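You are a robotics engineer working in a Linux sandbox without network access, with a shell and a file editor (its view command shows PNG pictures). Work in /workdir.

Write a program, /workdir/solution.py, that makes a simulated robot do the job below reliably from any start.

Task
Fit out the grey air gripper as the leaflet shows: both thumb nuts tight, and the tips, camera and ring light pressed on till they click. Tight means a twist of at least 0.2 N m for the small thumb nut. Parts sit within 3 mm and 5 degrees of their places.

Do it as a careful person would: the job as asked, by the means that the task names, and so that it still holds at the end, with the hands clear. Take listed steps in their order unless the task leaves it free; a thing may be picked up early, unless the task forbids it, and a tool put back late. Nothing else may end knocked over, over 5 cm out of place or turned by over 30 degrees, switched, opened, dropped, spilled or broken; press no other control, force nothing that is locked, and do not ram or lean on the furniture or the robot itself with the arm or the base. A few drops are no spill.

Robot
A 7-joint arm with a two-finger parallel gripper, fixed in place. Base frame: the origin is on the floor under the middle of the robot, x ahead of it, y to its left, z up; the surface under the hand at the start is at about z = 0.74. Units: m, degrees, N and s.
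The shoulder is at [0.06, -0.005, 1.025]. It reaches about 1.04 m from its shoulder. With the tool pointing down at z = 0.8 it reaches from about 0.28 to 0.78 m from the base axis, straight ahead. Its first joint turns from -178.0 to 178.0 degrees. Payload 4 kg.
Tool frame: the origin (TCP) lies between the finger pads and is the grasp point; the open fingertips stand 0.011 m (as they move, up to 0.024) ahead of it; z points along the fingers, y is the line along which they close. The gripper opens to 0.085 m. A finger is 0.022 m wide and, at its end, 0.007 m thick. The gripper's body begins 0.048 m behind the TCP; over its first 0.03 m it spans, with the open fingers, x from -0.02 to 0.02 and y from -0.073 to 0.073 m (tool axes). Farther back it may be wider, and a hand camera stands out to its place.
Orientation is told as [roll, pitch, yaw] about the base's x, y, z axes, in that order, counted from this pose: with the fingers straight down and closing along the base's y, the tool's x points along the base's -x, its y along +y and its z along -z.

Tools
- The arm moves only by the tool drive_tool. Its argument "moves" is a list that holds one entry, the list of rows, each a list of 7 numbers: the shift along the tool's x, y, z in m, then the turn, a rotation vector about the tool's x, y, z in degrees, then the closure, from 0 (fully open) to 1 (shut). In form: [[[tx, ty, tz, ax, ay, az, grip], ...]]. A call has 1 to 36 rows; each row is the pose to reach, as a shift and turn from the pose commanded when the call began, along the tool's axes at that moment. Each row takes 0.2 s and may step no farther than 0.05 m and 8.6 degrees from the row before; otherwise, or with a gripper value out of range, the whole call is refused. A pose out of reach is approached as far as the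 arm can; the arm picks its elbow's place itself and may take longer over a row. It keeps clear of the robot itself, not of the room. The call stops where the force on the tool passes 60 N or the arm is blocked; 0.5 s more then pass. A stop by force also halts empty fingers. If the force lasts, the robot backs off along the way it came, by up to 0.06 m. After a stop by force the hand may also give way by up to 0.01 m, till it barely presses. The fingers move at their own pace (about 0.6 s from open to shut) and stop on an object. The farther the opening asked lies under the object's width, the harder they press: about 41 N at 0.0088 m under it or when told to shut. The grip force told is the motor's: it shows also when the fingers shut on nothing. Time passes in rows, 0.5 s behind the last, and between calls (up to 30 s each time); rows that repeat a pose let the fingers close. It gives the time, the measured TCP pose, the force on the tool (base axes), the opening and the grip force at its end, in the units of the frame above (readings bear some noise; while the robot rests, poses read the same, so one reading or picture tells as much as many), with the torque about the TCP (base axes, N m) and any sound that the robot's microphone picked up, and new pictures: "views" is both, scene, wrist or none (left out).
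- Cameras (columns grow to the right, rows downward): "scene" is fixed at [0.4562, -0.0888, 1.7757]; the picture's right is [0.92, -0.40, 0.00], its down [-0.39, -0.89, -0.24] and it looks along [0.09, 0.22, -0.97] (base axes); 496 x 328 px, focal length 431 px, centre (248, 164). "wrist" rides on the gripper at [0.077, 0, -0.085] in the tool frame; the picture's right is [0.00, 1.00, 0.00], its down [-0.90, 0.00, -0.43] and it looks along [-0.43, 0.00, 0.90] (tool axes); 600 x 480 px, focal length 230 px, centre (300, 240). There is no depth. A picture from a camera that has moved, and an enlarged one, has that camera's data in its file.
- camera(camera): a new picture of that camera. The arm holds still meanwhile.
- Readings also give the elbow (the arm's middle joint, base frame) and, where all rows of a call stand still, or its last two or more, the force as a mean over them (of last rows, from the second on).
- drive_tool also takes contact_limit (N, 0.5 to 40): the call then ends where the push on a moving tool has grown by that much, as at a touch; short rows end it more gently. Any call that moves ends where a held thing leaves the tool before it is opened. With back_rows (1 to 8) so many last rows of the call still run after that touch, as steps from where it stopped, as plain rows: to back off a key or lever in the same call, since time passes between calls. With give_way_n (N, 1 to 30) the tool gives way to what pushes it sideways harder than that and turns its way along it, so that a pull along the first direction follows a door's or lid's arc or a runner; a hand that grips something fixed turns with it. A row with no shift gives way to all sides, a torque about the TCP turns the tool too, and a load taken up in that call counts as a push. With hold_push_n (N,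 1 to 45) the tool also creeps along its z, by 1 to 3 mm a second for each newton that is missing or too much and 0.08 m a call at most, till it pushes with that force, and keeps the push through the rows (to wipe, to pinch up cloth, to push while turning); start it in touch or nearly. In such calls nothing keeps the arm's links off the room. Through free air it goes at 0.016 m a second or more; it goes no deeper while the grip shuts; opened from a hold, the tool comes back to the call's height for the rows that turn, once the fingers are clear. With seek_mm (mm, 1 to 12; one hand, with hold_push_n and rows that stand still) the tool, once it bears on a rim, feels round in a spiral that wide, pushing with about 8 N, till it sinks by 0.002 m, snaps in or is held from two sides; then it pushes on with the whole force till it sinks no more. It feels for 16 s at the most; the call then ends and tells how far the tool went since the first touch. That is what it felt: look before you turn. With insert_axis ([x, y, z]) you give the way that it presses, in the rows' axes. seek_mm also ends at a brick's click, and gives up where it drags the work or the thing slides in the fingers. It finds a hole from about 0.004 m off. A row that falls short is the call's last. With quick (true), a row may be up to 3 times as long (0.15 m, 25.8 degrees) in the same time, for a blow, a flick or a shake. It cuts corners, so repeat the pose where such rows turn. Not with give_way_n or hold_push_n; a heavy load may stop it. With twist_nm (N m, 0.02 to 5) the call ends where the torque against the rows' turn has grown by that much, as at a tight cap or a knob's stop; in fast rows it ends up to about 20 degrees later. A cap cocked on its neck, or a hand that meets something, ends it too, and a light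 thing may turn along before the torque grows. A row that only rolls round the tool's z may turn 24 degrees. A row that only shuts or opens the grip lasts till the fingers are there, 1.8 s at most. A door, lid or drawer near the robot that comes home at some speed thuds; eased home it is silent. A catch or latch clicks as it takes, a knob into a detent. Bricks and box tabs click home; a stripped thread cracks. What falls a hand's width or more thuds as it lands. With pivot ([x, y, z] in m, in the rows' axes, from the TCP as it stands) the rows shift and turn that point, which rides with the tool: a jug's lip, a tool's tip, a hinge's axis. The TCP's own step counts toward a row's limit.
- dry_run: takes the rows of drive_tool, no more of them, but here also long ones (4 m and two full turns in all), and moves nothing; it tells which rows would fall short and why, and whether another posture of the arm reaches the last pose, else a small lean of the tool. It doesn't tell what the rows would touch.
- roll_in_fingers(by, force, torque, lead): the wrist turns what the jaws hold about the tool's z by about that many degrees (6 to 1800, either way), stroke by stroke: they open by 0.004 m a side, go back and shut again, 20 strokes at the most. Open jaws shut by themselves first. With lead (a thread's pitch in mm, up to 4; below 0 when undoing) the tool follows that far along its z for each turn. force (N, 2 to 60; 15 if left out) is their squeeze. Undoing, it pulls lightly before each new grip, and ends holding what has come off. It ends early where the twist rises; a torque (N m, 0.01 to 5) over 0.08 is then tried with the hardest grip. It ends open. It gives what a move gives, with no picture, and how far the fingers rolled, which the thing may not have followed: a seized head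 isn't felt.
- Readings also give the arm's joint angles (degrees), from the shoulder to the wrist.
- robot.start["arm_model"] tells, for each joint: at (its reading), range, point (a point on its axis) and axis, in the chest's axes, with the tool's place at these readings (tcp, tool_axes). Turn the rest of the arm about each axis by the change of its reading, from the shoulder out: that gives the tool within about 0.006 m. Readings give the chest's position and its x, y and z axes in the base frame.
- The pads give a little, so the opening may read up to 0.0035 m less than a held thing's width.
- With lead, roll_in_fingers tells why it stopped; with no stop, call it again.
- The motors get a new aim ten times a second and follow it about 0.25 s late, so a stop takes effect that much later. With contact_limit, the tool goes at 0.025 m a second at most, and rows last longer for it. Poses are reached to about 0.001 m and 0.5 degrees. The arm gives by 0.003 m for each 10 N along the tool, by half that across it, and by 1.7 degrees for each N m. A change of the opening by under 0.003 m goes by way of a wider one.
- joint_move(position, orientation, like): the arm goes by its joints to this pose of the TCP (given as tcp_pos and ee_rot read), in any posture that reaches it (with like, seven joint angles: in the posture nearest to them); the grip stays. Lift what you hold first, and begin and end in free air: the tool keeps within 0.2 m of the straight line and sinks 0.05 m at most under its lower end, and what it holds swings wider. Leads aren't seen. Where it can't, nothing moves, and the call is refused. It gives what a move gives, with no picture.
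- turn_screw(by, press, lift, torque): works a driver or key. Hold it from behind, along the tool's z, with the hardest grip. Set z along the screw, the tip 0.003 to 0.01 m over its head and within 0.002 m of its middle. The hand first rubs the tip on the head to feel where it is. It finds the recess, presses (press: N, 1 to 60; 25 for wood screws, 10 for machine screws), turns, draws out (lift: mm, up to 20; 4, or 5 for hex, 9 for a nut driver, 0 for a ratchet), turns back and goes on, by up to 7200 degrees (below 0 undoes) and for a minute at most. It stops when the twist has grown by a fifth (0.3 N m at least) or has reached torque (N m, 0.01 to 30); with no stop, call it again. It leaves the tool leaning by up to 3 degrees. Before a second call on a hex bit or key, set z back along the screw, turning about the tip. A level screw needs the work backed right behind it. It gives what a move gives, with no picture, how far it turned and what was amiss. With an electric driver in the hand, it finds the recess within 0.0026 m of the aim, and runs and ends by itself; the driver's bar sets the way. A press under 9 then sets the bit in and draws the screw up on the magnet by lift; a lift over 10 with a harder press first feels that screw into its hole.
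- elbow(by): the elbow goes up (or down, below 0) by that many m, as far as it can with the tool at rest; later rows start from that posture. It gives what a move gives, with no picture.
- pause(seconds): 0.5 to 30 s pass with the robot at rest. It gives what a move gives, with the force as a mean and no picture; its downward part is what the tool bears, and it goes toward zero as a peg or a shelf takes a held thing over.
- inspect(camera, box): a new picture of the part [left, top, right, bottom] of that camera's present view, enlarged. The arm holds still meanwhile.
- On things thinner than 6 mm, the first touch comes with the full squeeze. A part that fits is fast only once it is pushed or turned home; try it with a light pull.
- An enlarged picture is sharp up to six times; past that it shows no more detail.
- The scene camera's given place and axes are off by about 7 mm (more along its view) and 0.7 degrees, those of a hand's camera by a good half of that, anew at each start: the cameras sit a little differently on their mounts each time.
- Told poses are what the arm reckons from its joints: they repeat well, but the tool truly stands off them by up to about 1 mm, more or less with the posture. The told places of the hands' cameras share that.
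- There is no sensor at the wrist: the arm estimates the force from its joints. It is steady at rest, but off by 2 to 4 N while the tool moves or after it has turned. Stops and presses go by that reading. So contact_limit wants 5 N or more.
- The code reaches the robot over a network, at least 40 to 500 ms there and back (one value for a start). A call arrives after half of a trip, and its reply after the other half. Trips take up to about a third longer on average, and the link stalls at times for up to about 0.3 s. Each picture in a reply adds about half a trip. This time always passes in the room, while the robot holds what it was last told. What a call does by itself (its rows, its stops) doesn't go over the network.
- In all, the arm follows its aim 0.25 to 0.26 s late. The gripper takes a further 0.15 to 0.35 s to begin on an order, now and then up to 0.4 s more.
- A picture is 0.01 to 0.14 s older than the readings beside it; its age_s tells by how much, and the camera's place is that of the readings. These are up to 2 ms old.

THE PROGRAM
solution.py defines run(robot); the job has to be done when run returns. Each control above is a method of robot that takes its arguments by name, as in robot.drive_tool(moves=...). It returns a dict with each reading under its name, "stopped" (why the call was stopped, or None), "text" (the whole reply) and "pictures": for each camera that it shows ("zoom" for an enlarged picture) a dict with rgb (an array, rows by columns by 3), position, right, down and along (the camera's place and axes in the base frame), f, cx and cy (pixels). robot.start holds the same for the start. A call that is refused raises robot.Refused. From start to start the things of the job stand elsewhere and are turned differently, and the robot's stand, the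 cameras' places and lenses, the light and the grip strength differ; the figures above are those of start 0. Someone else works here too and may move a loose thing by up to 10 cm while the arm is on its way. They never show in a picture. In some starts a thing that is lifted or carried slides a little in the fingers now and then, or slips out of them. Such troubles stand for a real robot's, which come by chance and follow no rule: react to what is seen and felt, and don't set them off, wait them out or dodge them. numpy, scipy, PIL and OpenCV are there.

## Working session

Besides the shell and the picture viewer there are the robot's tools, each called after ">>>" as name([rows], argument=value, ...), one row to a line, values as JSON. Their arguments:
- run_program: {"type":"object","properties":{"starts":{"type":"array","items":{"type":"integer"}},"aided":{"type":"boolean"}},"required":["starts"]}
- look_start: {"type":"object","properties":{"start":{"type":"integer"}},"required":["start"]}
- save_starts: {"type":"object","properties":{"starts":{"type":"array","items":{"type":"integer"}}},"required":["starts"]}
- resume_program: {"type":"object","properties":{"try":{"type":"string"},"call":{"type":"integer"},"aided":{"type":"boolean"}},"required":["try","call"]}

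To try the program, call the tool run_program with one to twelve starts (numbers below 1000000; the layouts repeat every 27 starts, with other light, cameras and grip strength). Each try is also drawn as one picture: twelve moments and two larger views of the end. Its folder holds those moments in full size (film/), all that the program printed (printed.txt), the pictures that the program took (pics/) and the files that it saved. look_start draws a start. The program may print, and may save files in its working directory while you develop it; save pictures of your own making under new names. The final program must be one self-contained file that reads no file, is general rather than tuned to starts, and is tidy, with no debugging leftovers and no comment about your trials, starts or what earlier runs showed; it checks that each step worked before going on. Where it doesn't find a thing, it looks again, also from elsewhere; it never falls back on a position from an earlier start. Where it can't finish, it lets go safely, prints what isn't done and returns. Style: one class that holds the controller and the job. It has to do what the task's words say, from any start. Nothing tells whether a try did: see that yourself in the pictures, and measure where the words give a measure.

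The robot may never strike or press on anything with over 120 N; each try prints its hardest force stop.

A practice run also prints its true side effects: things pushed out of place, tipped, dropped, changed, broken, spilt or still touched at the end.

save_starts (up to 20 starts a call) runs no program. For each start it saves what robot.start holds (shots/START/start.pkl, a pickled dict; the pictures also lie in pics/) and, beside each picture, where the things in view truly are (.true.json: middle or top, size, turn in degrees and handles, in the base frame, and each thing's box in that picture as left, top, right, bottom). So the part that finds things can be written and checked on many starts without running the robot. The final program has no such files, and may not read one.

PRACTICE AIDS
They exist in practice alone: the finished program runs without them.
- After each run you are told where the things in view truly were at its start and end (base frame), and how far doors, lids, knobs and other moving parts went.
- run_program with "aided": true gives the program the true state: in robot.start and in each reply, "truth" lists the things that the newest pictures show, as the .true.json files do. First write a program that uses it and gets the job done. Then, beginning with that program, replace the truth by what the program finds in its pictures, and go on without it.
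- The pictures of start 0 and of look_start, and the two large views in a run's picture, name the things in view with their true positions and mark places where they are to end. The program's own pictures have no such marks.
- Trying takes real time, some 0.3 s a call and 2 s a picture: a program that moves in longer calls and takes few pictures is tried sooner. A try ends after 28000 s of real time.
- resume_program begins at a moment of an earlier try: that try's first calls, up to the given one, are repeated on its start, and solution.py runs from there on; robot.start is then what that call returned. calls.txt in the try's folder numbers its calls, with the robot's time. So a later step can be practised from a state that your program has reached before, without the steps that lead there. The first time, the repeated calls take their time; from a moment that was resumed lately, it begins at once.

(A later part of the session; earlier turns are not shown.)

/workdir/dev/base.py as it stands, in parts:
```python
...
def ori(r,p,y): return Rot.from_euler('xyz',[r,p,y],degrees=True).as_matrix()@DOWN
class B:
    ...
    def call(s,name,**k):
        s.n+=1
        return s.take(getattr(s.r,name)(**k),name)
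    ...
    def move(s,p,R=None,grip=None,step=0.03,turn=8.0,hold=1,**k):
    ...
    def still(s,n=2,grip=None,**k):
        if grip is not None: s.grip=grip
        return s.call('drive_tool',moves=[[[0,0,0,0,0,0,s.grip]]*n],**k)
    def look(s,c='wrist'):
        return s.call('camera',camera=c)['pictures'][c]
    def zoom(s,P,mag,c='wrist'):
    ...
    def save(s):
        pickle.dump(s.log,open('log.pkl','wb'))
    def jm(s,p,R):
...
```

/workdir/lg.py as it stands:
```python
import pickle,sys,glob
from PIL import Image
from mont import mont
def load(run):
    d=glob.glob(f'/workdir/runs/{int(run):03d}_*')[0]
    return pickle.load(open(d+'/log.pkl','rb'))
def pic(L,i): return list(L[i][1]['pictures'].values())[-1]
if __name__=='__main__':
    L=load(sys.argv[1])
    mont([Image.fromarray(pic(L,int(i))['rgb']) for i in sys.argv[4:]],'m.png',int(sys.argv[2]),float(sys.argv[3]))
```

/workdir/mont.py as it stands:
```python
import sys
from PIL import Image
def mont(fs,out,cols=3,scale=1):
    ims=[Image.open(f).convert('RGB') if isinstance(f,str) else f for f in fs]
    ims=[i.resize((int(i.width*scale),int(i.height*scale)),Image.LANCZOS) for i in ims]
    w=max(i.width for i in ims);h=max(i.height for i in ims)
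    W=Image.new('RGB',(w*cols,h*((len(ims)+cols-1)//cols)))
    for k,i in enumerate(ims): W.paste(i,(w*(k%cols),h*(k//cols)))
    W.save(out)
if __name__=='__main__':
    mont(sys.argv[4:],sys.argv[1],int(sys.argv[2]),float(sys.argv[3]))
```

View /workdir/m.png

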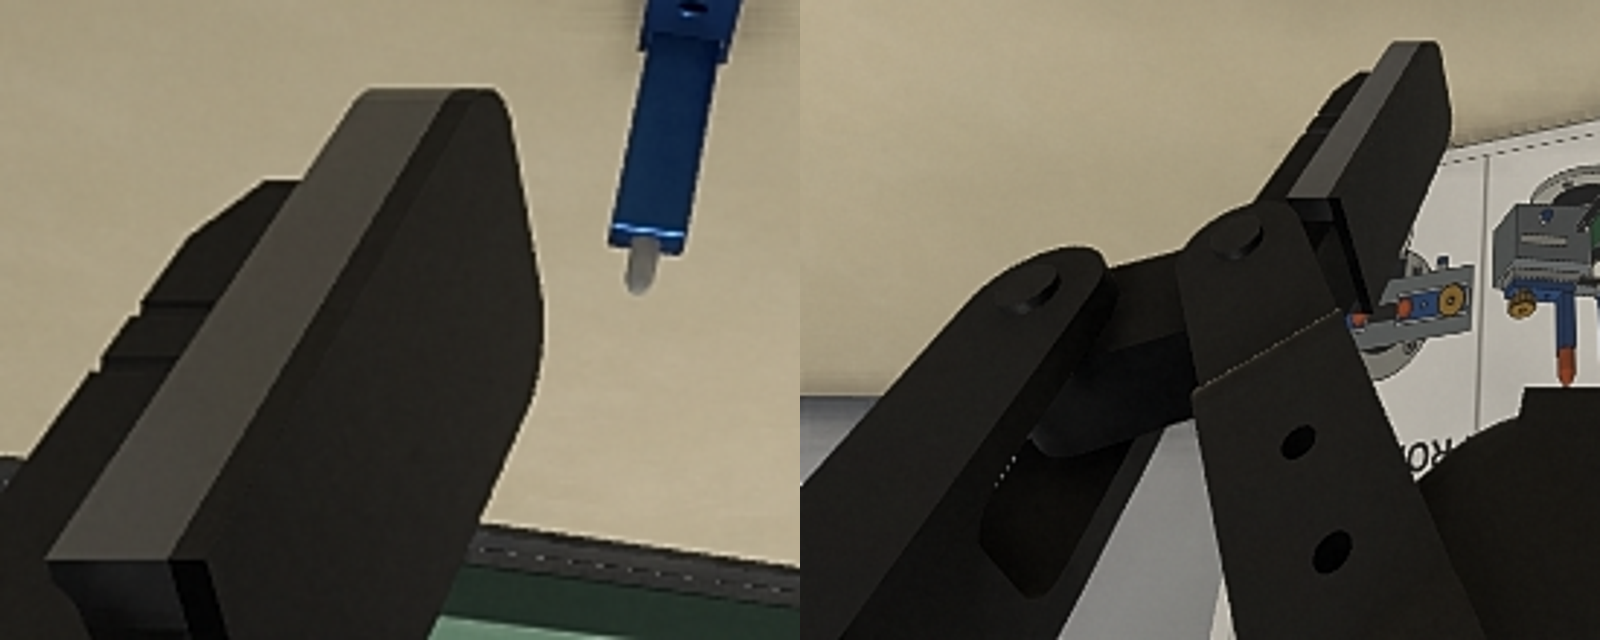

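```bash
cd /workdir
cat >> dev/base.py <<'E'
    def brief(s,tag=''):
        r=s.rep
        extra=[l for l in r['text'].split('\n') if not l.startswith(('time','tcp_pos','ee_rot','force:','ft_t','grip_w','gripper_f','joint','elbow','chest','mean f'))]
        print(s.n,tag,'t',r['time'],r['tcp_pos'],r['ee_rot'],'F',r['force'],'T',r['ft_torque'],'w',r['grip_width'],r['gripper_force'],r['stopped'],extra)
def tipz(w): return (11+np.sqrt(57.5**2-(37+w/2-42.7)**2)-44)/1000
E
cat > dev/e3.py <<'E'
def run(robot):
    b=B(robot)
    b.jm([0.6,0.2,0.98],ori(0,0,97.5)); b.brief()
    for g in (0.2,0.4,0.6,0.8,1.0,0.5):
        b.still(1,g); b.brief(g)
        if g in(0.6,1.0): b.look()
    # finger
    b.move([0.67986,0.28482,0.86],ori(0,0,97.47),hold=2)
    b.move([0.67986,0.28482,0.760+tipz(16)],ori(0,0,97.47),hold=2); b.brief()
    b.still(1,1.0); b.brief('shut'); b.zoom(b.p+b.R@[0.02,0,0.03],2.5)
    b.move([0.67986,0.28482,0.92],ori(0,0,97.47))
    z=0.760+tipz(16)+0.095
    b.move([0.65,0.028,z+0.028],ori(0,0,90),hold=2); b.brief()
    b.move([0.65,0.028,z+0.025],ori(0,0,90),hold=2); b.brief(); b.zoom(b.p+b.R@[0.02,0,0.03],2.5)
    b.move([0.65,0.028,z-0.004],ori(0,0,90),step=0.002,contact_limit=7); b.brief(f'down {z}'); b.zoom(b.p+b.R@[0.02,0,0.03],2.5)
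    b.still(1,0.65); b.brief('open')
    b.move([0.65,0.028,0.96],ori(0,0,90))
    # nut
    b.move([0.5641,0.263,0.95],ori(0,0,90),grip=0.4)
    z=0.746+tipz(26)
    b.move([0.5641,0.263,z+.02],ori(0,0,90),hold=2)
    b.move([0.5641,0.263,z],ori(0,0,90),hold=2); b.still(1,1.0); b.brief('nut')
    b.move([0.5641,0.263,0.96],ori(0,0,90))
    b.move([0.65,-0.016,0.96],ori(0,0,90))
    b.move([0.65,-0.016,z+0.124],ori(0,0,90),hold=2)
    b.move([0.65,-0.016,z+0.121],ori(0,0,90),hold=2); b.brief(); b.zoom(b.p+b.R@[0.0,0,0.03],4)
    b.move([0.65,-0.016,z+0.10],ori(0,0,90),step=0.001,contact_limit=6); b.brief(f'on stud, seat {z+0.103}'); b.zoom(b.p+b.R@[0.0,0,0.03],4)
    b.call('roll_in_fingers',by=40,lead=1.0); b.brief('roll40')
    b.zoom(b.p+b.R@[0.0,0,0.03],4)
    b.save()
E
cat dev/base.py dev/e3.py > solution.py
```

```text
(no output)
```

>>> run_program(starts=[0], aided=true)

```text
start 0: the program ran to its end; ended at 64 s after 34 calls; force stops 0; side effects: none; picture: runs/005_start0/film.png
truly, at the start (base frame, m): gripper finger middle [0.683, 0.259, 0.773], turned -82.0 degrees; gripper finger middle [0.566, 0.021, 0.773], turned 177.0 degrees; small thumb nut middle [0.564, 0.263, 0.747], turned -162.0 degrees; rubber tip middle [0.714, -0.039, 0.753], turned -61.0 degrees; small thumb nut middle [0.54, 0.188, 0.747], turned -49.0 degrees; rubber tip middle [0.619, -0.194, 0.753], turned 126.0 degrees; small camera middle [0.447, 0.341, 0.767], turned 51.0 degrees; ring light middle [0.679, -0.21, 0.746], turned 17.0 degrees
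truly, at the end (base frame, m): gripper finger middle [0.65, 0.002, 0.868], turned -90.0 degrees; gripper finger middle [0.566, 0.021, 0.773], turned 177.0 degrees; small thumb nut middle [0.65, -0.016, 0.856], turned 158.0 degrees; rubber tip middle [0.714, -0.039, 0.753], turned -61.0 degrees; small thumb nut middle [0.54, 0.188, 0.747], turned -49.0 degrees; rubber tip middle [0.619, -0.194, 0.753], turned 126.0 degrees; small camera middle [0.447, 0.341, 0.767], turned 51.0 degrees; ring light middle [0.679, -0.21, 0.746], turned 17.0 degrees; leaflet middle [0.936, 0.077, 0.873], turned -76.0 degrees
, 97.6] F [1.5, -0.9, 1.9] T [0.16, -0.2, 0.72] w 0.068 0.2 None []
3 0.4 t 15.9 [0.6003, 0.2002, 0.98] [0.0, 0.2, 97.6] F [1.7, -1.0, 2.2] T [0.24, -0.14, 0.72] w 0.0512 0.1 None []
4 0.6 t 17.1 [0.6003, 0.2002, 0.98] [0.0, 0.2, 97.6] F [1.9, -1.2, 2.6] T [0.26, -0.15, 0.79] w 0.034 0.0 None []
6 0.8 t 18.3 [0.6003, 0.2002, 0.98] [0.0, 0.2, 97.6] F [1.8, -1.7, 2.8] T [0.33, -0.16, 0.8] w 0.0172 0.0 None []
7 1.0 t 19.5 [0.6003, 0.2002, 0.98] [0.0, 0.2, 97.6] F [1.4, -1.2, 2.7] T [0.26, -0.2, 0.79] w 0.0 30.6 None []
9 0.5 t 21.0 [0.6003, 0.2002, 0.98] [0.0, 0.2, 97.6] F [1.8, -1.4, 2.5] T [0.28, -0.16, 0.77] w 0.0428 0.1 None []
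11  t 24.7 [0.6802, 0.2844, 0.7837] [0.0, -0.2, 97.1] F [-0.1, -0.2, 3.6] T [-0.06, -0.33, 0.86] w 0.0428 0.0 None []
12 shut t 26.6 [0.6801, 0.2844, 0.7837] [0.1, -0.1, 97.1] F [0.1, 0.5, 3.8] T [-0.12, -0.25, 0.92] w 0.016 41.2 None []
15  t 31.2 [0.6497, 0.0277, 0.9067] [-0.1, -0.2, 90.0] F [0.1, -0.9, 2.6] T [0.17, -0.16, 0.78] w 0.016 40.6 None []
16  t 32.3 [0.65, 0.028, 0.9047] [-0.1, -0.2, 90.0] F [1.2, -2.7, 1.0] T [0.48, -0.12, 0.69] w 0.016 40.5 None []
18 down 0.8794539815852652 t 36.2 [0.6502, 0.028, 0.8787] [0.1, 0.3, 90.0] F [-0.9, 1.3, 2.7] T [0.0, -0.02, 0.05] w 0.016 40.9 stopped in row 16: the force on the tool changed by as much as was asked; the commanded pose now lies on the row's line, as far along as the tool got ["stopped in row 16: the force on the tool changed by as much as was asked; the commanded pose now lies on the row's line, as far along as the tool got"]
20 open t 37.5 [0.6502, 0.028, 0.8787] [0.1, 0.3, 90.0] F [-1.2, 1.1, 2.5] T [0.01, -0.08, 0.05] w 0.0296 0.0 None []
25 nut t 46.7 [0.5641, 0.2625, 0.7707] [0.0, -0.1, 90.1] F [-0.4, 2.1, 2.4] T [-0.16, -0.05, 0.12] w 0.0252 40.7 None []
29  t 54.5 [0.6501, -0.0161, 0.8909] [0.1, 0.0, 89.7] F [0.2, 1.6, 1.2] T [-0.22, 0.1, 0.09] w 0.0252 40.6 None []
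31 on stud, seat 0.8730347262639174 t 58.2 [0.6499, -0.0163, 0.8796] [0.1, 0.1, 90.0] F [-2.5, 0.5, 1.3] T [-0.13, -0.2, -0.05] w 0.0252 41.4 stopped in row 15: the force on the tool changed by as much as was asked; the commanded pose now lies on the row's line, as far along as the tool got ["stopped in row 15: the force on the tool changed by as much as was asked; the commanded pose now lies on the row's line, as far along as the tool got"]
33 roll40 t 63.8 [0.6495, -0.0161, 0.8795] [-0.1, 0.2, 49.9] F [-0.3, -0.1, -2.0] T [0.11, 0.09, -0.31] w 0.0384 0.0 None ['fingers rolled: 40.0', 'strokes: 1']
```

```bash
cd /workdir; head -12 runs/005*/printed.txt; tail -4 runs/005*/calls.txt; cat > allpics.py <<'E'
from lg import *
L=load(sys.argv[1])
I=[i for i,(n,r) in enumerate(L) if n in('inspect','camera')];print(I)
mont([Image.fromarray(pic(L,i)['rgb']) for i in I],'m.png',int(sys.argv[2]),float(sys.argv[3]))
E
python3 allpics.py 5 4 0.75
```

```text
1  t 13.2 [0.6002, 0.2002, 0.9801] [0.0, 0.2, 97.6] F [1.8, -1.0, 1.4] T [0.16, -0.15, 0.7] w 0.0852 0.1 None []
2 0.2 t 14.4 [0.6003, 0.2002, 0.98] [0.0, 0.2, 97.6] F [1.5, -0.9, 1.9] T [0.16, -0.2, 0.72] w 0.068 0.2 None []
3 0.4 t 15.9 [0.6003, 0.2002, 0.98] [0.0, 0.2, 97.6] F [1.7, -1.0, 2.2] T [0.24, -0.14, 0.72] w 0.0512 0.1 None []
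4 0.6 t 17.1 [0.6003, 0.2002, 0.98] [0.0, 0.2, 97.6] F [1.9, -1.2, 2.6] T [0.26, -0.15, 0.79] w 0.034 0.0 None []
6 0.8 t 18.3 [0.6003, 0.2002, 0.98] [0.0, 0.2, 97.6] F [1.8, -1.7, 2.8] T [0.33, -0.16, 0.8] w 0.0172 0.0 None []
7 1.0 t 19.5 [0.6003, 0.2002, 0.98] [0.0, 0.2, 97.6] F [1.4, -1.2, 2.7] T [0.26, -0.2, 0.79] w 0.0 30.6 None []
9 0.5 t 21.0 [0.6003, 0.2002, 0.98] [0.0, 0.2, 97.6] F [1.8, -1.4, 2.5] T [0.28, -0.16, 0.77] w 0.0428 0.1 None []
11  t 24.7 [0.6802, 0.2844, 0.7837] [0.0, -0.2, 97.1] F [-0.1, -0.2, 3.6] T [-0.06, -0.33, 0.86] w 0.0428 0.0 None []
12 shut t 26.6 [0.6801, 0.2844, 0.7837] [0.1, -0.1, 97.1] F [0.1, 0.5, 3.8] T [-0.12, -0.25, 0.92] w 0.016 41.2 None []
15  t 31.2 [0.6497, 0.0277, 0.9067] [-0.1, -0.2, 90.0] F [0.1, -0.9, 2.6] T [0.17, -0.16, 0.78] w 0.016 40.6 None []
16  t 32.3 [0.65, 0.028, 0.9047] [-0.1, -0.2, 90.0] F [1.2, -2.7, 1.0] T [0.48, -0.12, 0.69] w 0.016 40.5 None []
18 down 0.8794539815852652 t 36.2 [0.6502, 0.028, 0.8787] [0.1, 0.3, 90.0] F [-0.9, 1.3, 2.7] T [0.0, -0.02, 0.05] w 0.016 40.9 stopped in row 16: the force on the tool changed by as much as was asked; the commanded pose now lies on the row's line, as far along as the tool got ["stopped in row 16: the force on the tool changed by as much as was asked; the commanded pose now lies on the row's line, as far along as the tool got"]
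31 58.2 s drive_tool
32 58.2 s inspect
33 63.8 s roll_in_fingers
34 63.8 s inspect
[5, 8, 13, 17, 19, 30, 32, 34]
```

View /workdir/m.png

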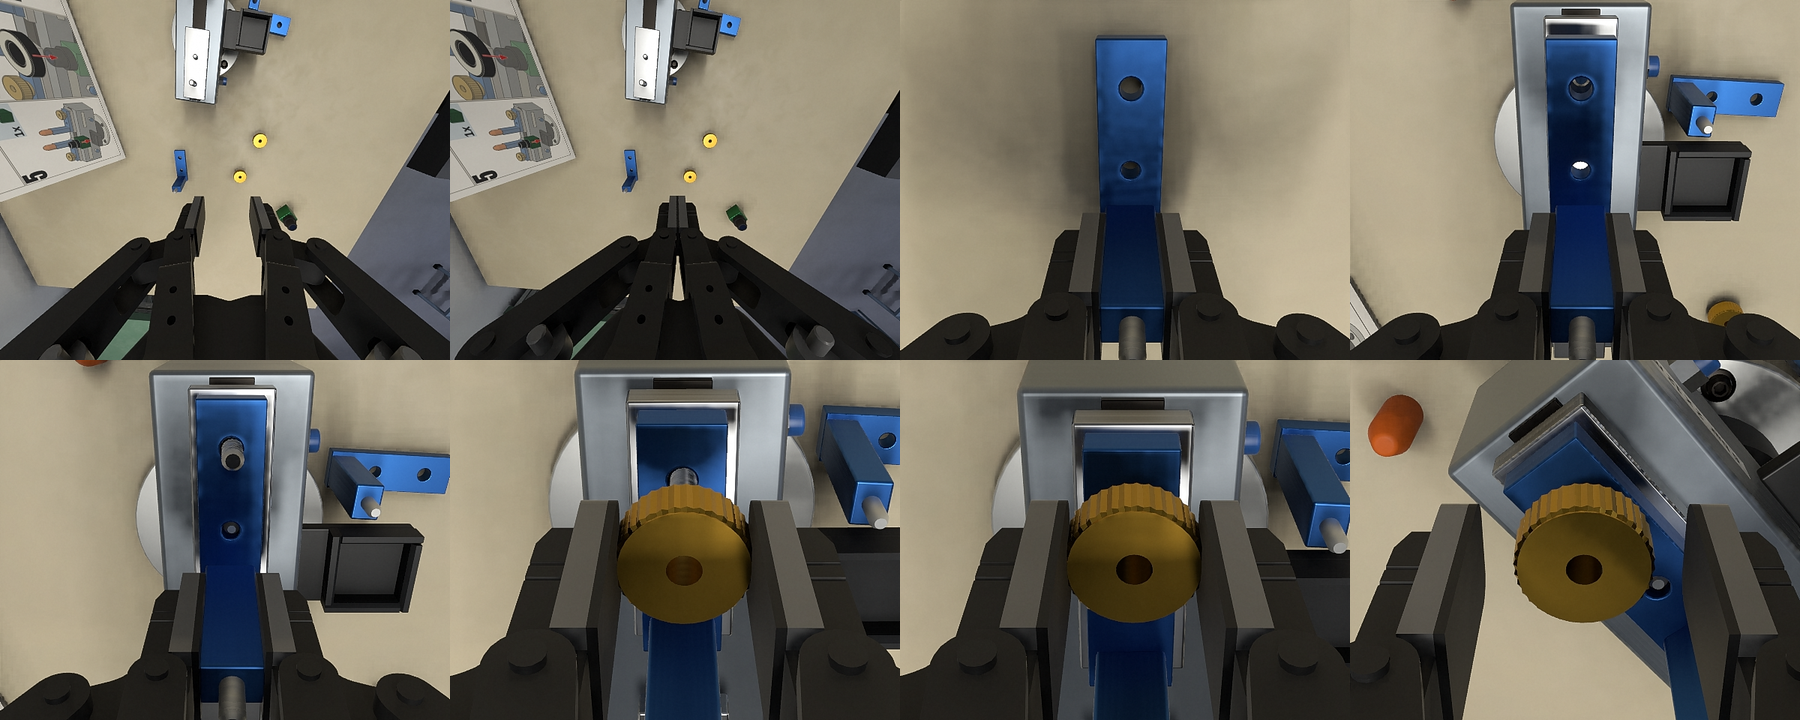

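```bash
cd /workdir; sed -i "s/r\['stopped'\],extra)/extra)/" dev/base.py; cat > dev/e4.py <<'E'
def run(robot):
    b=B(robot); b.grip=0.55
    P=np.array([0.65,-0.016,0.8795])
    for k in range(4):
        b.move(P,ori(0,0,145),turn=8); 
        b.call('roll_in_fingers',by=110,lead=1.0,torque=0.35); b.brief('roll'); P[2]=b.p[2]
        b.zoom(b.p+b.R@[0.0,0,0.03],4); print([(t['centre'],t['yaw'],t['foot_top_z']) for t in b.log[-1][1]['truth'] if 'nut' in t['name']])
    for k in range(9):
        b.move(P,ori(0,0,145),turn=8,grip=0.58); b.still(1,1.0)
        rows=[[0,0,0.000305*i/8,0,0,110*i/8,1.0] for i in range(1,9)]
        b.call('drive_tool',moves=[rows],twist_nm=0.35); b.brief('own'); P[2]-=0.000305
        b.still(1,0.58)
        if k%3==2: b.zoom(b.p+b.R@[0.0,0,0.03],4); print([(t['centre'],t['yaw'],t['foot_top_z']) for t in b.log[-1][1]['truth'] if 'nut' in t['name']])
    b.save()
E
cat dev/base.py dev/e4.py > solution.py
```

```text
(no output)
```

>>> resume_program(try="005_start0", call=33, aided=true)

```text
start 0: the program ran to its end; ended at 191 s after 51 calls; force stops 0; side effects: none; picture: runs/006_start0/film.png
truly, at the start (base frame, m): gripper finger middle [0.683, 0.259, 0.773], turned -82.0 degrees; gripper finger middle [0.566, 0.021, 0.773], turned 177.0 degrees; small thumb nut middle [0.564, 0.263, 0.747], turned -162.0 degrees; rubber tip middle [0.714, -0.039, 0.753], turned -61.0 degrees; small thumb nut middle [0.54, 0.188, 0.747], turned -49.0 degrees; rubber tip middle [0.619, -0.194, 0.753], turned 126.0 degrees; small camera middle [0.447, 0.341, 0.767], turned 51.0 degrees; ring light middle [0.679, -0.21, 0.746], turned 17.0 degrees
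truly, at the end (base frame, m): gripper finger middle [0.65, 0.002, 0.868], turned -90.0 degrees; gripper finger middle [0.566, 0.021, 0.773], turned 177.0 degrees; small thumb nut middle [0.65, -0.016, 0.853], turned 110.0 degrees; rubber tip middle [0.714, -0.039, 0.753], turned -61.0 degrees; small thumb nut middle [0.54, 0.188, 0.747], turned -49.0 degrees; rubber tip middle [0.619, -0.194, 0.753], turned 126.0 degrees; small camera middle [0.447, 0.341, 0.767], turned 51.0 degrees; ring light middle [0.679, -0.21, 0.746], turned 17.0 degrees; leaflet middle [0.936, 0.077, 0.873], turned -76.0 degrees
2 roll t 74.8 [0.6498, -0.0159, 0.8791] [0.0, -0.2, 35.1] F [0.0, 0.8, -0.6] T [-0.06, 0.01, -0.35] w 0.0384 0.1 ['fingers rolled: 110.0', 'strokes: 2']
[([0.65, -0.016, 0.856], 48.0, [0.849, 0.864]), ([0.54, 0.188, 0.747], -49.0, [0.74, 0.755])]
5 roll t 86.4 [0.6497, -0.0161, 0.8792] [0.1, 0.0, 34.8] F [-0.7, 1.1, -1.2] T [-0.13, 0.0, -0.4] w 0.0388 0.1 ['fingers rolled: 110.0', 'strokes: 2']
[([0.65, -0.016, 0.856], -62.0, [0.848, 0.863]), ([0.54, 0.188, 0.747], -49.0, [0.74, 0.755])]
8 roll t 97.9 [0.6498, -0.0159, 0.8787] [0.0, 0.1, 35.2] F [-0.1, -1.6, -0.8] T [0.47, 0.1, -0.49] w 0.0388 0.1 ['fingers rolled: 110.0', 'strokes: 2']
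[([0.65, -0.016, 0.855], -172.0, [0.848, 0.863]), ([0.54, 0.188, 0.747], -49.0, [0.74, 0.755])]
11 roll t 109.5 [0.6498, -0.0158, 0.8784] [0.0, 0.1, 35.1] F [0.1, -0.5, -1.5] T [0.08, 0.11, -0.54] w 0.0384 0.1 ['fingers rolled: 110.0', 'strokes: 2']
[([0.65, -0.016, 0.855], 78.0, [0.848, 0.863]), ([0.54, 0.188, 0.747], -49.0, [0.74, 0.755])]
15 own t 116.8 [0.6493, -0.016, 0.8784] [0.0, 0.0, 34.7] F [-4.1, -1.5, -0.7] T [-0.15, 0.19, -0.39] w 0.0257 41.2 []
19 own t 126.3 [0.649, -0.0164, 0.8776] [0.0, 0.0, 35.1] F [-3.9, -2.1, -2.6] T [0.02, 0.12, -0.31] w 0.026 41.0 []
23 own t 134.9 [0.6487, -0.0167, 0.8776] [0.1, 0.1, 35.2] F [-5.9, -3.7, -1.0] T [0.07, 0.45, -0.66] w 0.0252 40.7 []
[([0.65, -0.016, 0.854], 109.0, [0.847, 0.862]), ([0.54, 0.188, 0.747], -49.0, [0.74, 0.755])]
28 own t 143.6 [0.6487, -0.0169, 0.8766] [0.2, 0.3, 35.1] F [-9.7, -3.4, 1.0] T [0.07, 0.17, -0.56] w 0.0257 41.0 []
32 own t 152.5 [0.6474, -0.0173, 0.8772] [0.0, 0.5, 34.9] F [-15.1, -3.8, 1.4] T [-0.16, 0.34, -0.66] w 0.026 40.3 []
36 own t 161.2 [0.6466, -0.0182, 0.8763] [0.4, 0.3, 35.1] F [-23.3, -5.5, 3.5] T [-0.43, 0.11, -0.25] w 0.0252 41.2 []
[([0.65, -0.016, 0.853], 170.0, [0.846, 0.861]), ([0.54, 0.188, 0.747], -49.0, [0.74, 0.755])]
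41 own t 169.9 [0.649, -0.0167, 0.8746] [0.2, 0.3, 34.8] F [-23.4, -5.4, 1.6] T [-0.27, 0.45, -0.45] w 0.0252 41.2 []
45 own t 179.2 [0.6495, -0.0161, 0.8758] [0.2, 0.2, 35.1] F [-24.8, -6.4, 3.0] T [-0.19, 0.2, -0.37] w 0.0252 40.7 []
49 own t 188.5 [0.6501, -0.0158, 0.8752] [0.1, -0.3, 34.6] F [-22.6, -6.1, 2.0] T [-0.02, 0.64, -0.31] w 0.0252 40.9 []
[([0.65, -0.016, 0.853], 110.0, [0.846, 0.861]), ([0.54, 0.188, 0.747], -49.0, [0.74, 0.755])]
```

```bash
cd /workdir; head -11 runs/006*/printed.txt
```

```text
2 roll t 74.8 [0.6498, -0.0159, 0.8791] [0.0, -0.2, 35.1] F [0.0, 0.8, -0.6] T [-0.06, 0.01, -0.35] w 0.0384 0.1 ['fingers rolled: 110.0', 'strokes: 2']
[([0.65, -0.016, 0.856], 48.0, [0.849, 0.864]), ([0.54, 0.188, 0.747], -49.0, [0.74, 0.755])]
5 roll t 86.4 [0.6497, -0.0161, 0.8792] [0.1, 0.0, 34.8] F [-0.7, 1.1, -1.2] T [-0.13, 0.0, -0.4] w 0.0388 0.1 ['fingers rolled: 110.0', 'strokes: 2']
[([0.65, -0.016, 0.856], -62.0, [0.848, 0.863]), ([0.54, 0.188, 0.747], -49.0, [0.74, 0.755])]
8 roll t 97.9 [0.6498, -0.0159, 0.8787] [0.0, 0.1, 35.2] F [-0.1, -1.6, -0.8] T [0.47, 0.1, -0.49] w 0.0388 0.1 ['fingers rolled: 110.0', 'strokes: 2']
[([0.65, -0.016, 0.855], -172.0, [0.848, 0.863]), ([0.54, 0.188, 0.747], -49.0, [0.74, 0.755])]
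11 roll t 109.5 [0.6498, -0.0158, 0.8784] [0.0, 0.1, 35.1] F [0.1, -0.5, -1.5] T [0.08, 0.11, -0.54] w 0.0384 0.1 ['fingers rolled: 110.0', 'strokes: 2']
[([0.65, -0.016, 0.855], 78.0, [0.848, 0.863]), ([0.54, 0.188, 0.747], -49.0, [0.74, 0.755])]
15 own t 116.8 [0.6493, -0.016, 0.8784] [0.0, 0.0, 34.7] F [-4.1, -1.5, -0.7] T [-0.15, 0.19, -0.39] w 0.0257 41.2 []
19 own t 126.3 [0.649, -0.0164, 0.8776] [0.0, 0.0, 35.1] F [-3.9, -2.1, -2.6] T [0.02, 0.12, -0.31] w 0.026 41.0 []
23 own t 134.9 [0.6487, -0.0167, 0.8776] [0.1, 0.1, 35.2] F [-5.9, -3.7, -1.0] T [0.07, 0.45, -0.66] w 0.0252 40.7 []
```

```bash
cd /workdir; python3 -c "
from lg import *
L=load(6)
for i,(n,r) in enumerate(L):
    if 'tcp_pos' in r and (i<3 or i>12): print(i,r['time'],r['tcp_pos'],r['ee_rot'],r['force'],r['grip_width'],[round(a) for a in r['joint angles']],r['elbow'][2])
" | sed 's/, /,/g'
```

```text
0 63.8 [0.6495,-0.0162,0.8795] [-0.1,0.2,49.9] [-0.3,-0.1,-2.0] 0.0384 [7,46,18,69,-14,67,-119] 1.3131
1 66.9 [0.6503,-0.0153,0.8795] [0.1,0.0,145.1] [0.2,0.9,0.3] 0.0384 [-4,46,-4,68,4,66,-36] 1.3162
2 74.8 [0.6498,-0.0159,0.8791] [0.0,-0.2,35.1] [0.0,0.8,-0.6] 0.0384 [12,48,27,69,-22,68,-129] 1.307
13 113.1 [0.6503,-0.016,0.8787] [0.1,0.1,144.8] [-0.5,-0.5,0.7] 0.0364 [1,46,6,68,-4,66,-31] 1.316
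14 114.5 [0.6503,-0.016,0.8788] [0.1,0.1,144.8] [-0.6,-0.5,0.7] 0.0257 [1,46,6,68,-4,66,-31] 1.316
15 116.8 [0.6493,-0.016,0.8784] [0.0,0.0,34.7] [-4.1,-1.5,-0.7] 0.0257 [15,49,34,69,-27,70,-126] 1.299
16 118.4 [0.6494,-0.0159,0.8785] [0.0,0.0,34.5] [-0.2,-0.5,-1.3] 0.0355 [15,49,34,69,-27,70,-126] 1.299
17 121.9 [0.6506,-0.0166,0.8779] [0.0,0.1,145.3] [0.8,1.0,-1.1] 0.0355 [2,46,8,68,-6,66,-29] 1.3161
18 123.1 [0.6507,-0.0165,0.8779] [-0.1,0.1,145.3] [0.5,1.4,-0.5] 0.026 [2,46,8,68,-6,66,-29] 1.3161
19 126.3 [0.649,-0.0164,0.8776] [0.0,0.0,35.1] [-3.9,-2.1,-2.6] 0.026 [16,49,36,69,-28,70,-125] 1.2971
20 127.8 [0.6491,-0.0164,0.8777] [-0.1,0.0,35.0] [0.0,-0.8,-2.6] 0.0355 [16,49,36,69,-28,70,-125] 1.297
21 131.4 [0.6521,-0.0155,0.878] [0.0,0.0,145.3] [-0.1,1.0,-0.3] 0.0355 [3,46,10,68,-7,66,-28] 1.3142
22 132.6 [0.6511,-0.0166,0.8778] [0.2,0.0,145.2] [-0.9,-1.1,0.5] 0.0252 [3,46,10,68,-7,66,-28] 1.3142
23 134.9 [0.6487,-0.0167,0.8776] [0.1,0.1,35.2] [-5.9,-3.7,-1.0] 0.0252 [16,50,38,69,-29,71,-124] 1.2951
24 136.5 [0.6488,-0.0166,0.8777] [0.1,0.1,35.1] [-0.4,-2.1,-2.5] 0.0364 [16,50,38,69,-29,71,-124] 1.2951
26 140.1 [0.6529,-0.0144,0.8769] [-0.2,0.3,145.3] [-1.6,-1.6,1.2] 0.0364 [4,46,11,68,-9,66,-27] 1.314
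27 141.3 [0.6515,-0.0167,0.8769] [0.1,0.3,145.2] [-4.2,-2.3,2.2] 0.0257 [4,46,11,68,-9,66,-28] 1.3139
28 143.6 [0.6487,-0.0169,0.8766] [0.2,0.3,35.1] [-9.7,-3.4,1.0] 0.0257 [17,50,39,69,-30,71,-123] 1.292
29 145.5 [0.6486,-0.0169,0.8766] [0.1,0.3,35.2] [-0.5,-1.8,-2.3] 0.0355 [17,50,39,69,-30,71,-123] 1.292
30 149.1 [0.654,-0.0144,0.8775] [-0.5,0.4,145.2] [-1.3,-1.1,-0.4] 0.0355 [4,46,12,68,-10,66,-27] 1.3139
31 150.2 [0.6525,-0.0174,0.8777] [-0.1,0.4,145.1] [-3.5,-4.1,0.1] 0.026 [4,46,13,68,-10,66,-27] 1.3142
32 152.5 [0.6474,-0.0173,0.8772] [0.0,0.5,34.9] [-15.1,-3.8,1.4] 0.026 [17,50,40,69,-31,72,-123] 1.2911
33 154.1 [0.6474,-0.0173,0.8772] [0.0,0.5,34.9] [-0.8,-0.7,-2.5] 0.0355 [17,50,40,69,-31,72,-123] 1.291
34 157.7 [0.6567,-0.0141,0.8764] [-0.8,0.4,145.3] [-1.9,-2.5,0.6] 0.036 [5,47,13,68,-11,66,-26] 1.312
35 158.8 [0.654,-0.0187,0.8766] [-0.1,0.4,145.0] [-5.1,-7.5,2.0] 0.0252 [5,47,14,68,-11,66,-26] 1.312
36 161.2 [0.6466,-0.0182,0.8763] [0.4,0.3,35.1] [-23.3,-5.5,3.5] 0.0252 [17,50,41,69,-32,72,-122] 1.2899
37 162.8 [0.6466,-0.0182,0.8764] [0.3,0.3,35.2] [-2.0,-1.1,0.0] 0.0364 [17,50,41,70,-32,72,-122] 1.2899
39 166.4 [0.6578,-0.0139,0.8754] [-0.6,0.8,145.3] [-6.4,-2.1,0.4] 0.0367 [6,47,14,68,-12,66,-26] 1.311
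40 167.6 [0.6551,-0.0191,0.8758] [-0.1,0.8,145.2] [-11.2,-8.7,2.1] 0.0252 [6,47,15,68,-11,66,-26] 1.3121
41 169.9 [0.649,-0.0167,0.8746] [0.2,0.3,34.8] [-23.4,-5.4,1.6] 0.0252 [18,51,42,69,-33,72,-122] 1.2861
42 171.8 [0.649,-0.0167,0.8746] [0.2,0.3,35.0] [-0.1,-0.1,-0.8] 0.0364 [18,51,42,69,-33,72,-122] 1.2871
43 175.3 [0.6581,-0.0144,0.8763] [-0.8,0.8,144.7] [-5.8,-4.4,0.0] 0.0372 [6,47,15,68,-13,66,-25] 1.3109
44 176.5 [0.6548,-0.0192,0.8773] [-0.3,0.8,145.1] [-11.8,-8.4,0.5] 0.0252 [6,47,16,68,-12,66,-25] 1.313
45 179.2 [0.6495,-0.0161,0.8758] [0.2,0.2,35.1] [-24.8,-6.4,3.0] 0.0252 [18,51,42,69,-34,72,-122] 1.2859
46 180.8 [0.6496,-0.0161,0.8759] [0.2,0.2,35.3] [0.4,-0.8,0.0] 0.0364 [18,51,42,69,-34,72,-121] 1.286
47 184.4 [0.658,-0.0142,0.876] [-0.7,1.1,144.5] [-7.4,-5.6,-0.8] 0.0372 [7,47,16,68,-13,65,-25] 1.3108
48 185.8 [0.6554,-0.0192,0.8768] [-0.1,1.0,144.8] [-12.2,-10.9,2.2] 0.0252 [6,47,17,68,-13,66,-25] 1.312
49 188.5 [0.6501,-0.0158,0.8752] [0.1,-0.3,34.6] [-22.6,-6.1,2.0] 0.0252 [19,51,44,69,-35,72,-121] 1.285
50 190.4 [0.6501,-0.0158,0.8752] [0.1,-0.3,34.7] [-0.5,-0.2,-0.7] 0.0364 [19,51,43,70,-34,72,-121] 1.286
```

View /workdir/runs/006_start0/film.png

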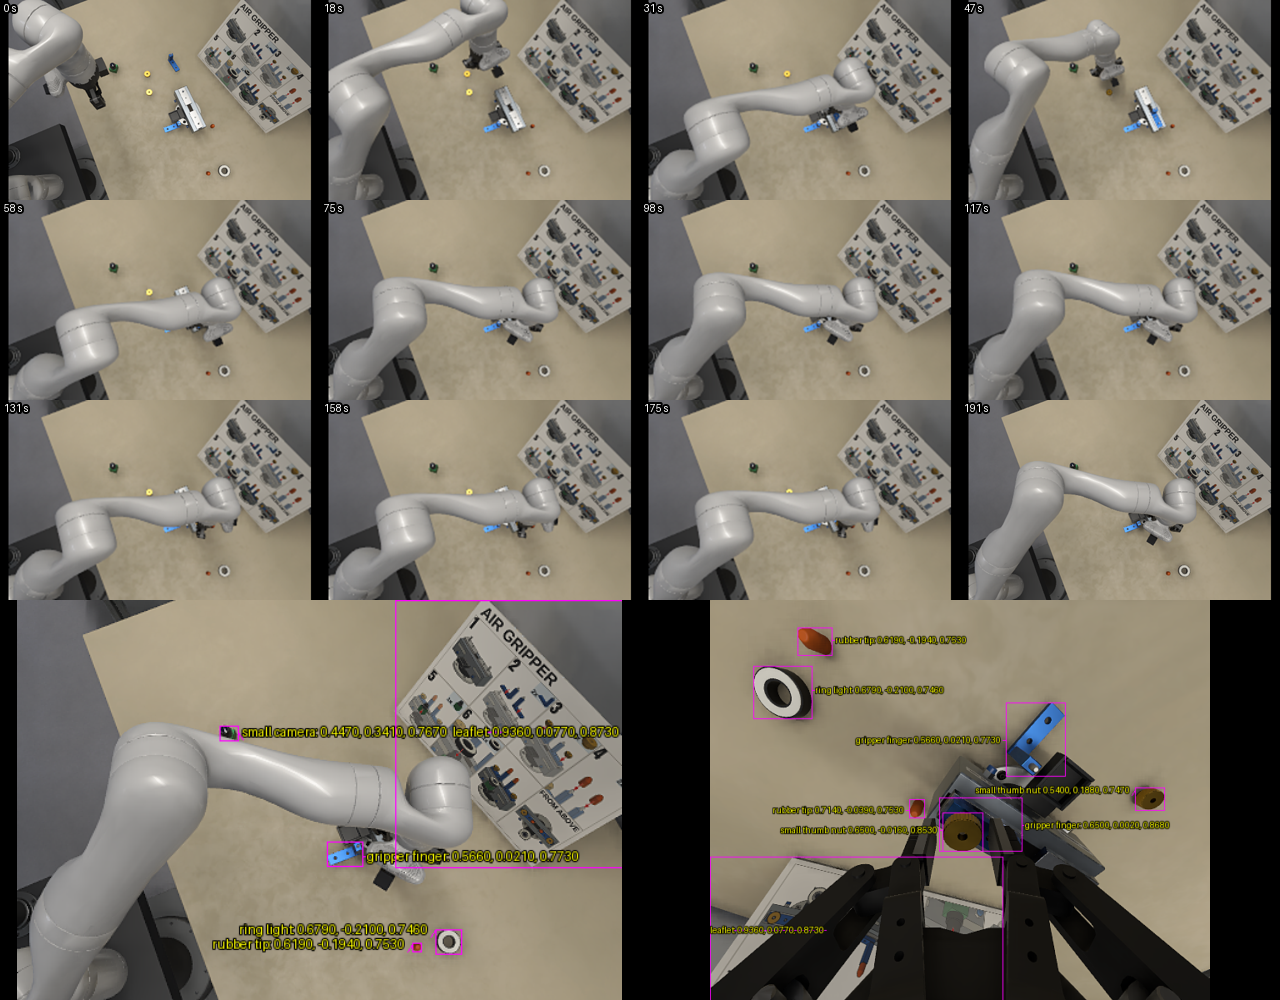

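```bash
cd /workdir; cat >> dev/base.py <<'E'
class C(B):
    """tracks the commanded pose"""
    def __init__(s,robot):
        B.__init__(s,robot); s.cp,s.cR=s.p.copy(),s.R.copy()
    def move(s,p,R=None,grip=None,step=0.04,turn=8.0,hold=0,**k):
        R=s.cR if R is None else R; p=np.array(p,float)
        if grip is not None: s.grip=grip
        d=s.cR.T@(p-s.cp); a=Rot.from_matrix(s.cR.T@R).as_rotvec(degrees=True)
        n=int(max(1,np.ceil(np.linalg.norm(d)/step),np.ceil(np.linalg.norm(a)/turn)))
        rows=[[*map(float,d*i/n),*map(float,a*i/n),s.grip] for i in range(1,n+1)]
        rep=s.call('drive_tool',moves=[rows+[rows[-1]]*hold],**k)
        if rep['stopped'] and np.linalg.norm(d)>1e-4:
            u=(p-s.cp)/np.linalg.norm(d); s.cp=s.cp+u*((s.p-s.cp)@u)
        else: s.cp,s.cR=p,R
        return rep
E
cat > dev/e5.py <<'E'
def run(robot):
    b=C(robot); b.grip=0.6
    def tr(name):
        b.zoom(b.p+b.R@[0.0,0,0.03],3); print([(t['centre'],t['yaw'],t['tilt'],t['foot_top_z']) for t in b.log[-1][1]['truth'] if name in t['name']])
    b.move([0.65,-0.016,0.8795],ori(0,0,32))
    for k in range(24):
        z=0.000322
        rows=[[0,0,0,0,0,0,0.6]]+[[0,0,0,0,0,-116*i/5,0.6] for i in range(1,6)]+[[0,0,0,0,0,-116,0.78]]+[[0,0,z*i/5,0,0,-116+116*i/5,0.78] for i in range(1,6)]
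        r=b.call('drive_tool',moves=[rows],twist_nm=0.3)
        if k%3==0 or k>16 or r['stopped']: b.brief('stroke')
        if r['stopped'] and k>10: break
    b.call('pause',seconds=0.5); b.brief()
    b.still(1,0.6); b.brief('open'); tr('nut')
    b.cp,b.cR=b.p.copy(),b.R.copy()
    b.move([0.65,-0.016,0.8735],ori(0,0,120)); b.brief()
    b.still(1,1.0); b.brief('shut')
    b.call('drive_tool',moves=[[[0,0,0,0,0,3*i,1.0] for i in range(1,20)]],twist_nm=0.4); b.brief('slow')
    b.still(1,0.6); b.brief('open'); tr('nut')
    b.call('roll_in_fingers',by=40,lead=1.0,torque=0.4); b.brief('roll'); tr('nut')
    b.cp,b.cR=b.p.copy(),b.R.copy()
    for name,src,yaw,w,tz,dst,seat,depth in [('tip',(0.6188,-0.1937),90,15,0.006,(0.65,0.028),0.150,0.011),('camera',(0.447,0.3413),140.8,29,0.013,(0.588,0.05),0.054,0.010),('ring',(0.6787,-0.21),90,44,0.001,(0.588,0.05),0.094,0.015)]:
        b.move([*b.cp[:2],0.96]); b.move([*src,0.96],ori(0,0,yaw),grip=1-(w+14)/85.2)
        z=0.74+tz+tipz(w)
        b.move([*src,z+0.01]); b.move([*src,z]); b.still(1,1.0); b.brief(name)
        b.move([*src,0.96]); b.move([*dst,0.96],ori(0,0,90 if name=='tip' else 180))
        b.move([*dst,z+seat+depth+0.003]); b.brief(f'seat {z+seat:.4f}'); tr(name)
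        b.move([*dst,z+seat-0.003],step=0.0015,contact_limit=6); b.brief('touch')
        for i in range(7):
            b.move(b.cp-[0,0,0.002],step=0.001); b.brief('push')
            if b.rep['force'][2]>33: break
        tr(name)
        b.still(1,1-(w+10)/85.2); b.brief('open'); tr(name)
    b.move([*b.cp[:2],0.96])
    b.save()
E
sed -i "s/r\['gripper_force'\],extra)/r['gripper_force'],[e[:110] for e in extra])/" dev/base.py
cat dev/base.py dev/e5.py > solution.py
```

```text
(no output)
```

>>> resume_program(try="005_start0", call=33, aided=true)

```text
start 0: the program ran to its end; ended at 286 s after 96 calls; force stops 0; side effects: none; picture: runs/007_start0/film.png
truly, at the start (base frame, m): gripper finger middle [0.683, 0.259, 0.773], turned -82.0 degrees; gripper finger middle [0.566, 0.021, 0.773], turned 177.0 degrees; small thumb nut middle [0.564, 0.263, 0.747], turned -162.0 degrees; rubber tip middle [0.714, -0.039, 0.753], turned -61.0 degrees; small thumb nut middle [0.54, 0.188, 0.747], turned -49.0 degrees; rubber tip middle [0.619, -0.194, 0.753], turned 126.0 degrees; small camera middle [0.447, 0.341, 0.767], turned 51.0 degrees; ring light middle [0.679, -0.21, 0.746], turned 17.0 degrees
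truly, at the end (base frame, m): gripper finger middle [0.65, 0.003, 0.868], turned -90.0 degrees; gripper finger middle [0.566, 0.021, 0.773], turned 177.0 degrees; small thumb nut middle [0.65, -0.016, 0.85], turned -161.0 degrees; rubber tip middle [0.714, -0.039, 0.753], turned -61.0 degrees; small thumb nut middle [0.54, 0.188, 0.747], turned -49.0 degrees; rubber tip middle [0.65, 0.029, 0.903], turned 126.0 degrees; small camera middle [0.588, 0.05, 0.823], turned 90.0 degrees; ring light middle [0.588, 0.05, 0.842], turned 107.0 degrees; leaflet middle [0.936, 0.077, 0.873], turned -76.0 degrees
, 0.0, 179.9] F [-6.3, -0.3, 13.0] T [0.25, 0.29, 0.02] w 0.0287 40.8 ['stops so far: 1']
70 push t 250.4 [0.587, 0.0504, 0.8317] [0.2, 0.0, 179.9] F [-8.2, -0.4, 16.4] T [0.23, 0.24, 0.02] w 0.0287 40.3 ['stops so far: 1']
71 push t 251.6 [0.587, 0.0503, 0.8317] [0.2, 0.0, 179.9] F [-9.6, -0.8, 19.7] T [0.28, 0.26, -0.02] w 0.0287 40.7 ['stops so far: 1']
72 push t 252.7 [0.587, 0.0503, 0.8317] [0.2, 0.0, 179.9] F [-11.0, -0.8, 23.6] T [0.28, 0.28, -0.05] w 0.0287 41.2 ['stops so far: 1']
[([0.588, 0.05, 0.823], 90.0, 0, [0.795, 0.85])]
74 open t 254.4 [0.5874, 0.0503, 0.8309] [0.2, 0.1, 179.9] F [0.2, 0.1, -0.7] T [0.1, 0.01, 0.01] w 0.0388 0.0 ['stops so far: 1']
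[([0.588, 0.05, 0.823], 90.0, 0, [0.795, 0.85])]
80 ring t 264.5 [0.6787, -0.21, 0.7649] [0.0, 0.0, 90.4] F [-0.4, -0.1, -1.7] T [0.1, -0.13, -0.22] w 0.0428 40.7 ['stops so far: 1']
83 seat 0.8571 t 271.9 [0.5887, 0.0507, 0.8764] [0.2, 0.0, -180.0] F [-0.3, -0.3, -0.3] T [0.05, 0.02, 0.02] w 0.0428 40.7 ['stops so far: 1']
[([0.589, 0.05, 0.858], 107.0, 0, [0.852, 0.865])]
85 touch t 274.9 [0.5877, 0.0505, 0.8645] [0.2, 0.0, -180.0] F [-0.5, 0.9, -1.2] T [-0.09, -0.29, 0.14] w 0.0428 39.9 ['stops so far: 1', 'stopped in row 12: the force on the tool changed by as much as was asked; the commanded pose now lies on the r']
86 push t 276.0 [0.5877, 0.0505, 0.8645] [0.2, 0.0, -180.0] F [-0.7, 0.6, 1.3] T [-0.02, -0.23, 0.14] w 0.0428 40.5 ['stops so far: 1']
87 push t 277.2 [0.5877, 0.0505, 0.8645] [0.2, 0.0, -180.0] F [-1.7, 0.2, 5.3] T [0.03, -0.22, 0.14] w 0.0428 40.8 ['stops so far: 1']
88 push t 278.4 [0.5877, 0.0504, 0.8628] [0.2, 0.1, -180.0] F [-1.9, 0.2, 6.0] T [-0.02, -0.17, 0.15] w 0.0428 41.2 ['stops so far: 1']
89 push t 279.5 [0.5878, 0.0502, 0.8606] [0.2, 0.1, -180.0] F [-1.8, 0.7, 5.5] T [-0.11, -0.25, 0.05] w 0.0428 40.1 ['heard: snap', 'stops so far: 1']
90 push t 280.7 [0.5877, 0.0503, 0.86] [0.1, 0.1, -180.0] F [-1.9, -0.1, 9.8] T [-0.04, -0.08, 0.09] w 0.0428 40.4 ['stops so far: 1']
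91 push t 281.9 [0.5877, 0.0503, 0.86] [0.1, 0.1, -180.0] F [-2.7, -0.1, 12.8] T [-0.03, 0.02, 0.07] w 0.0428 40.8 ['stops so far: 1']
92 push t 283.0 [0.5877, 0.0503, 0.86] [0.1, 0.1, -180.0] F [-3.4, 0.0, 16.3] T [-0.04, 0.13, 0.09] w 0.0428 40.8 ['stops so far: 1']
[([0.588, 0.05, 0.842], 107.0, 0, [0.835, 0.848])]
94 open t 284.7 [0.5877, 0.0503, 0.86] [0.1, 0.0, -180.0] F [0.5, 0.3, 1.2] T [-0.04, -0.12, 0.06] w 0.0536 0.1 ['stops so far: 1']
[([0.588, 0.05, 0.842], 107.0, 0, [0.835, 0.848])]
```

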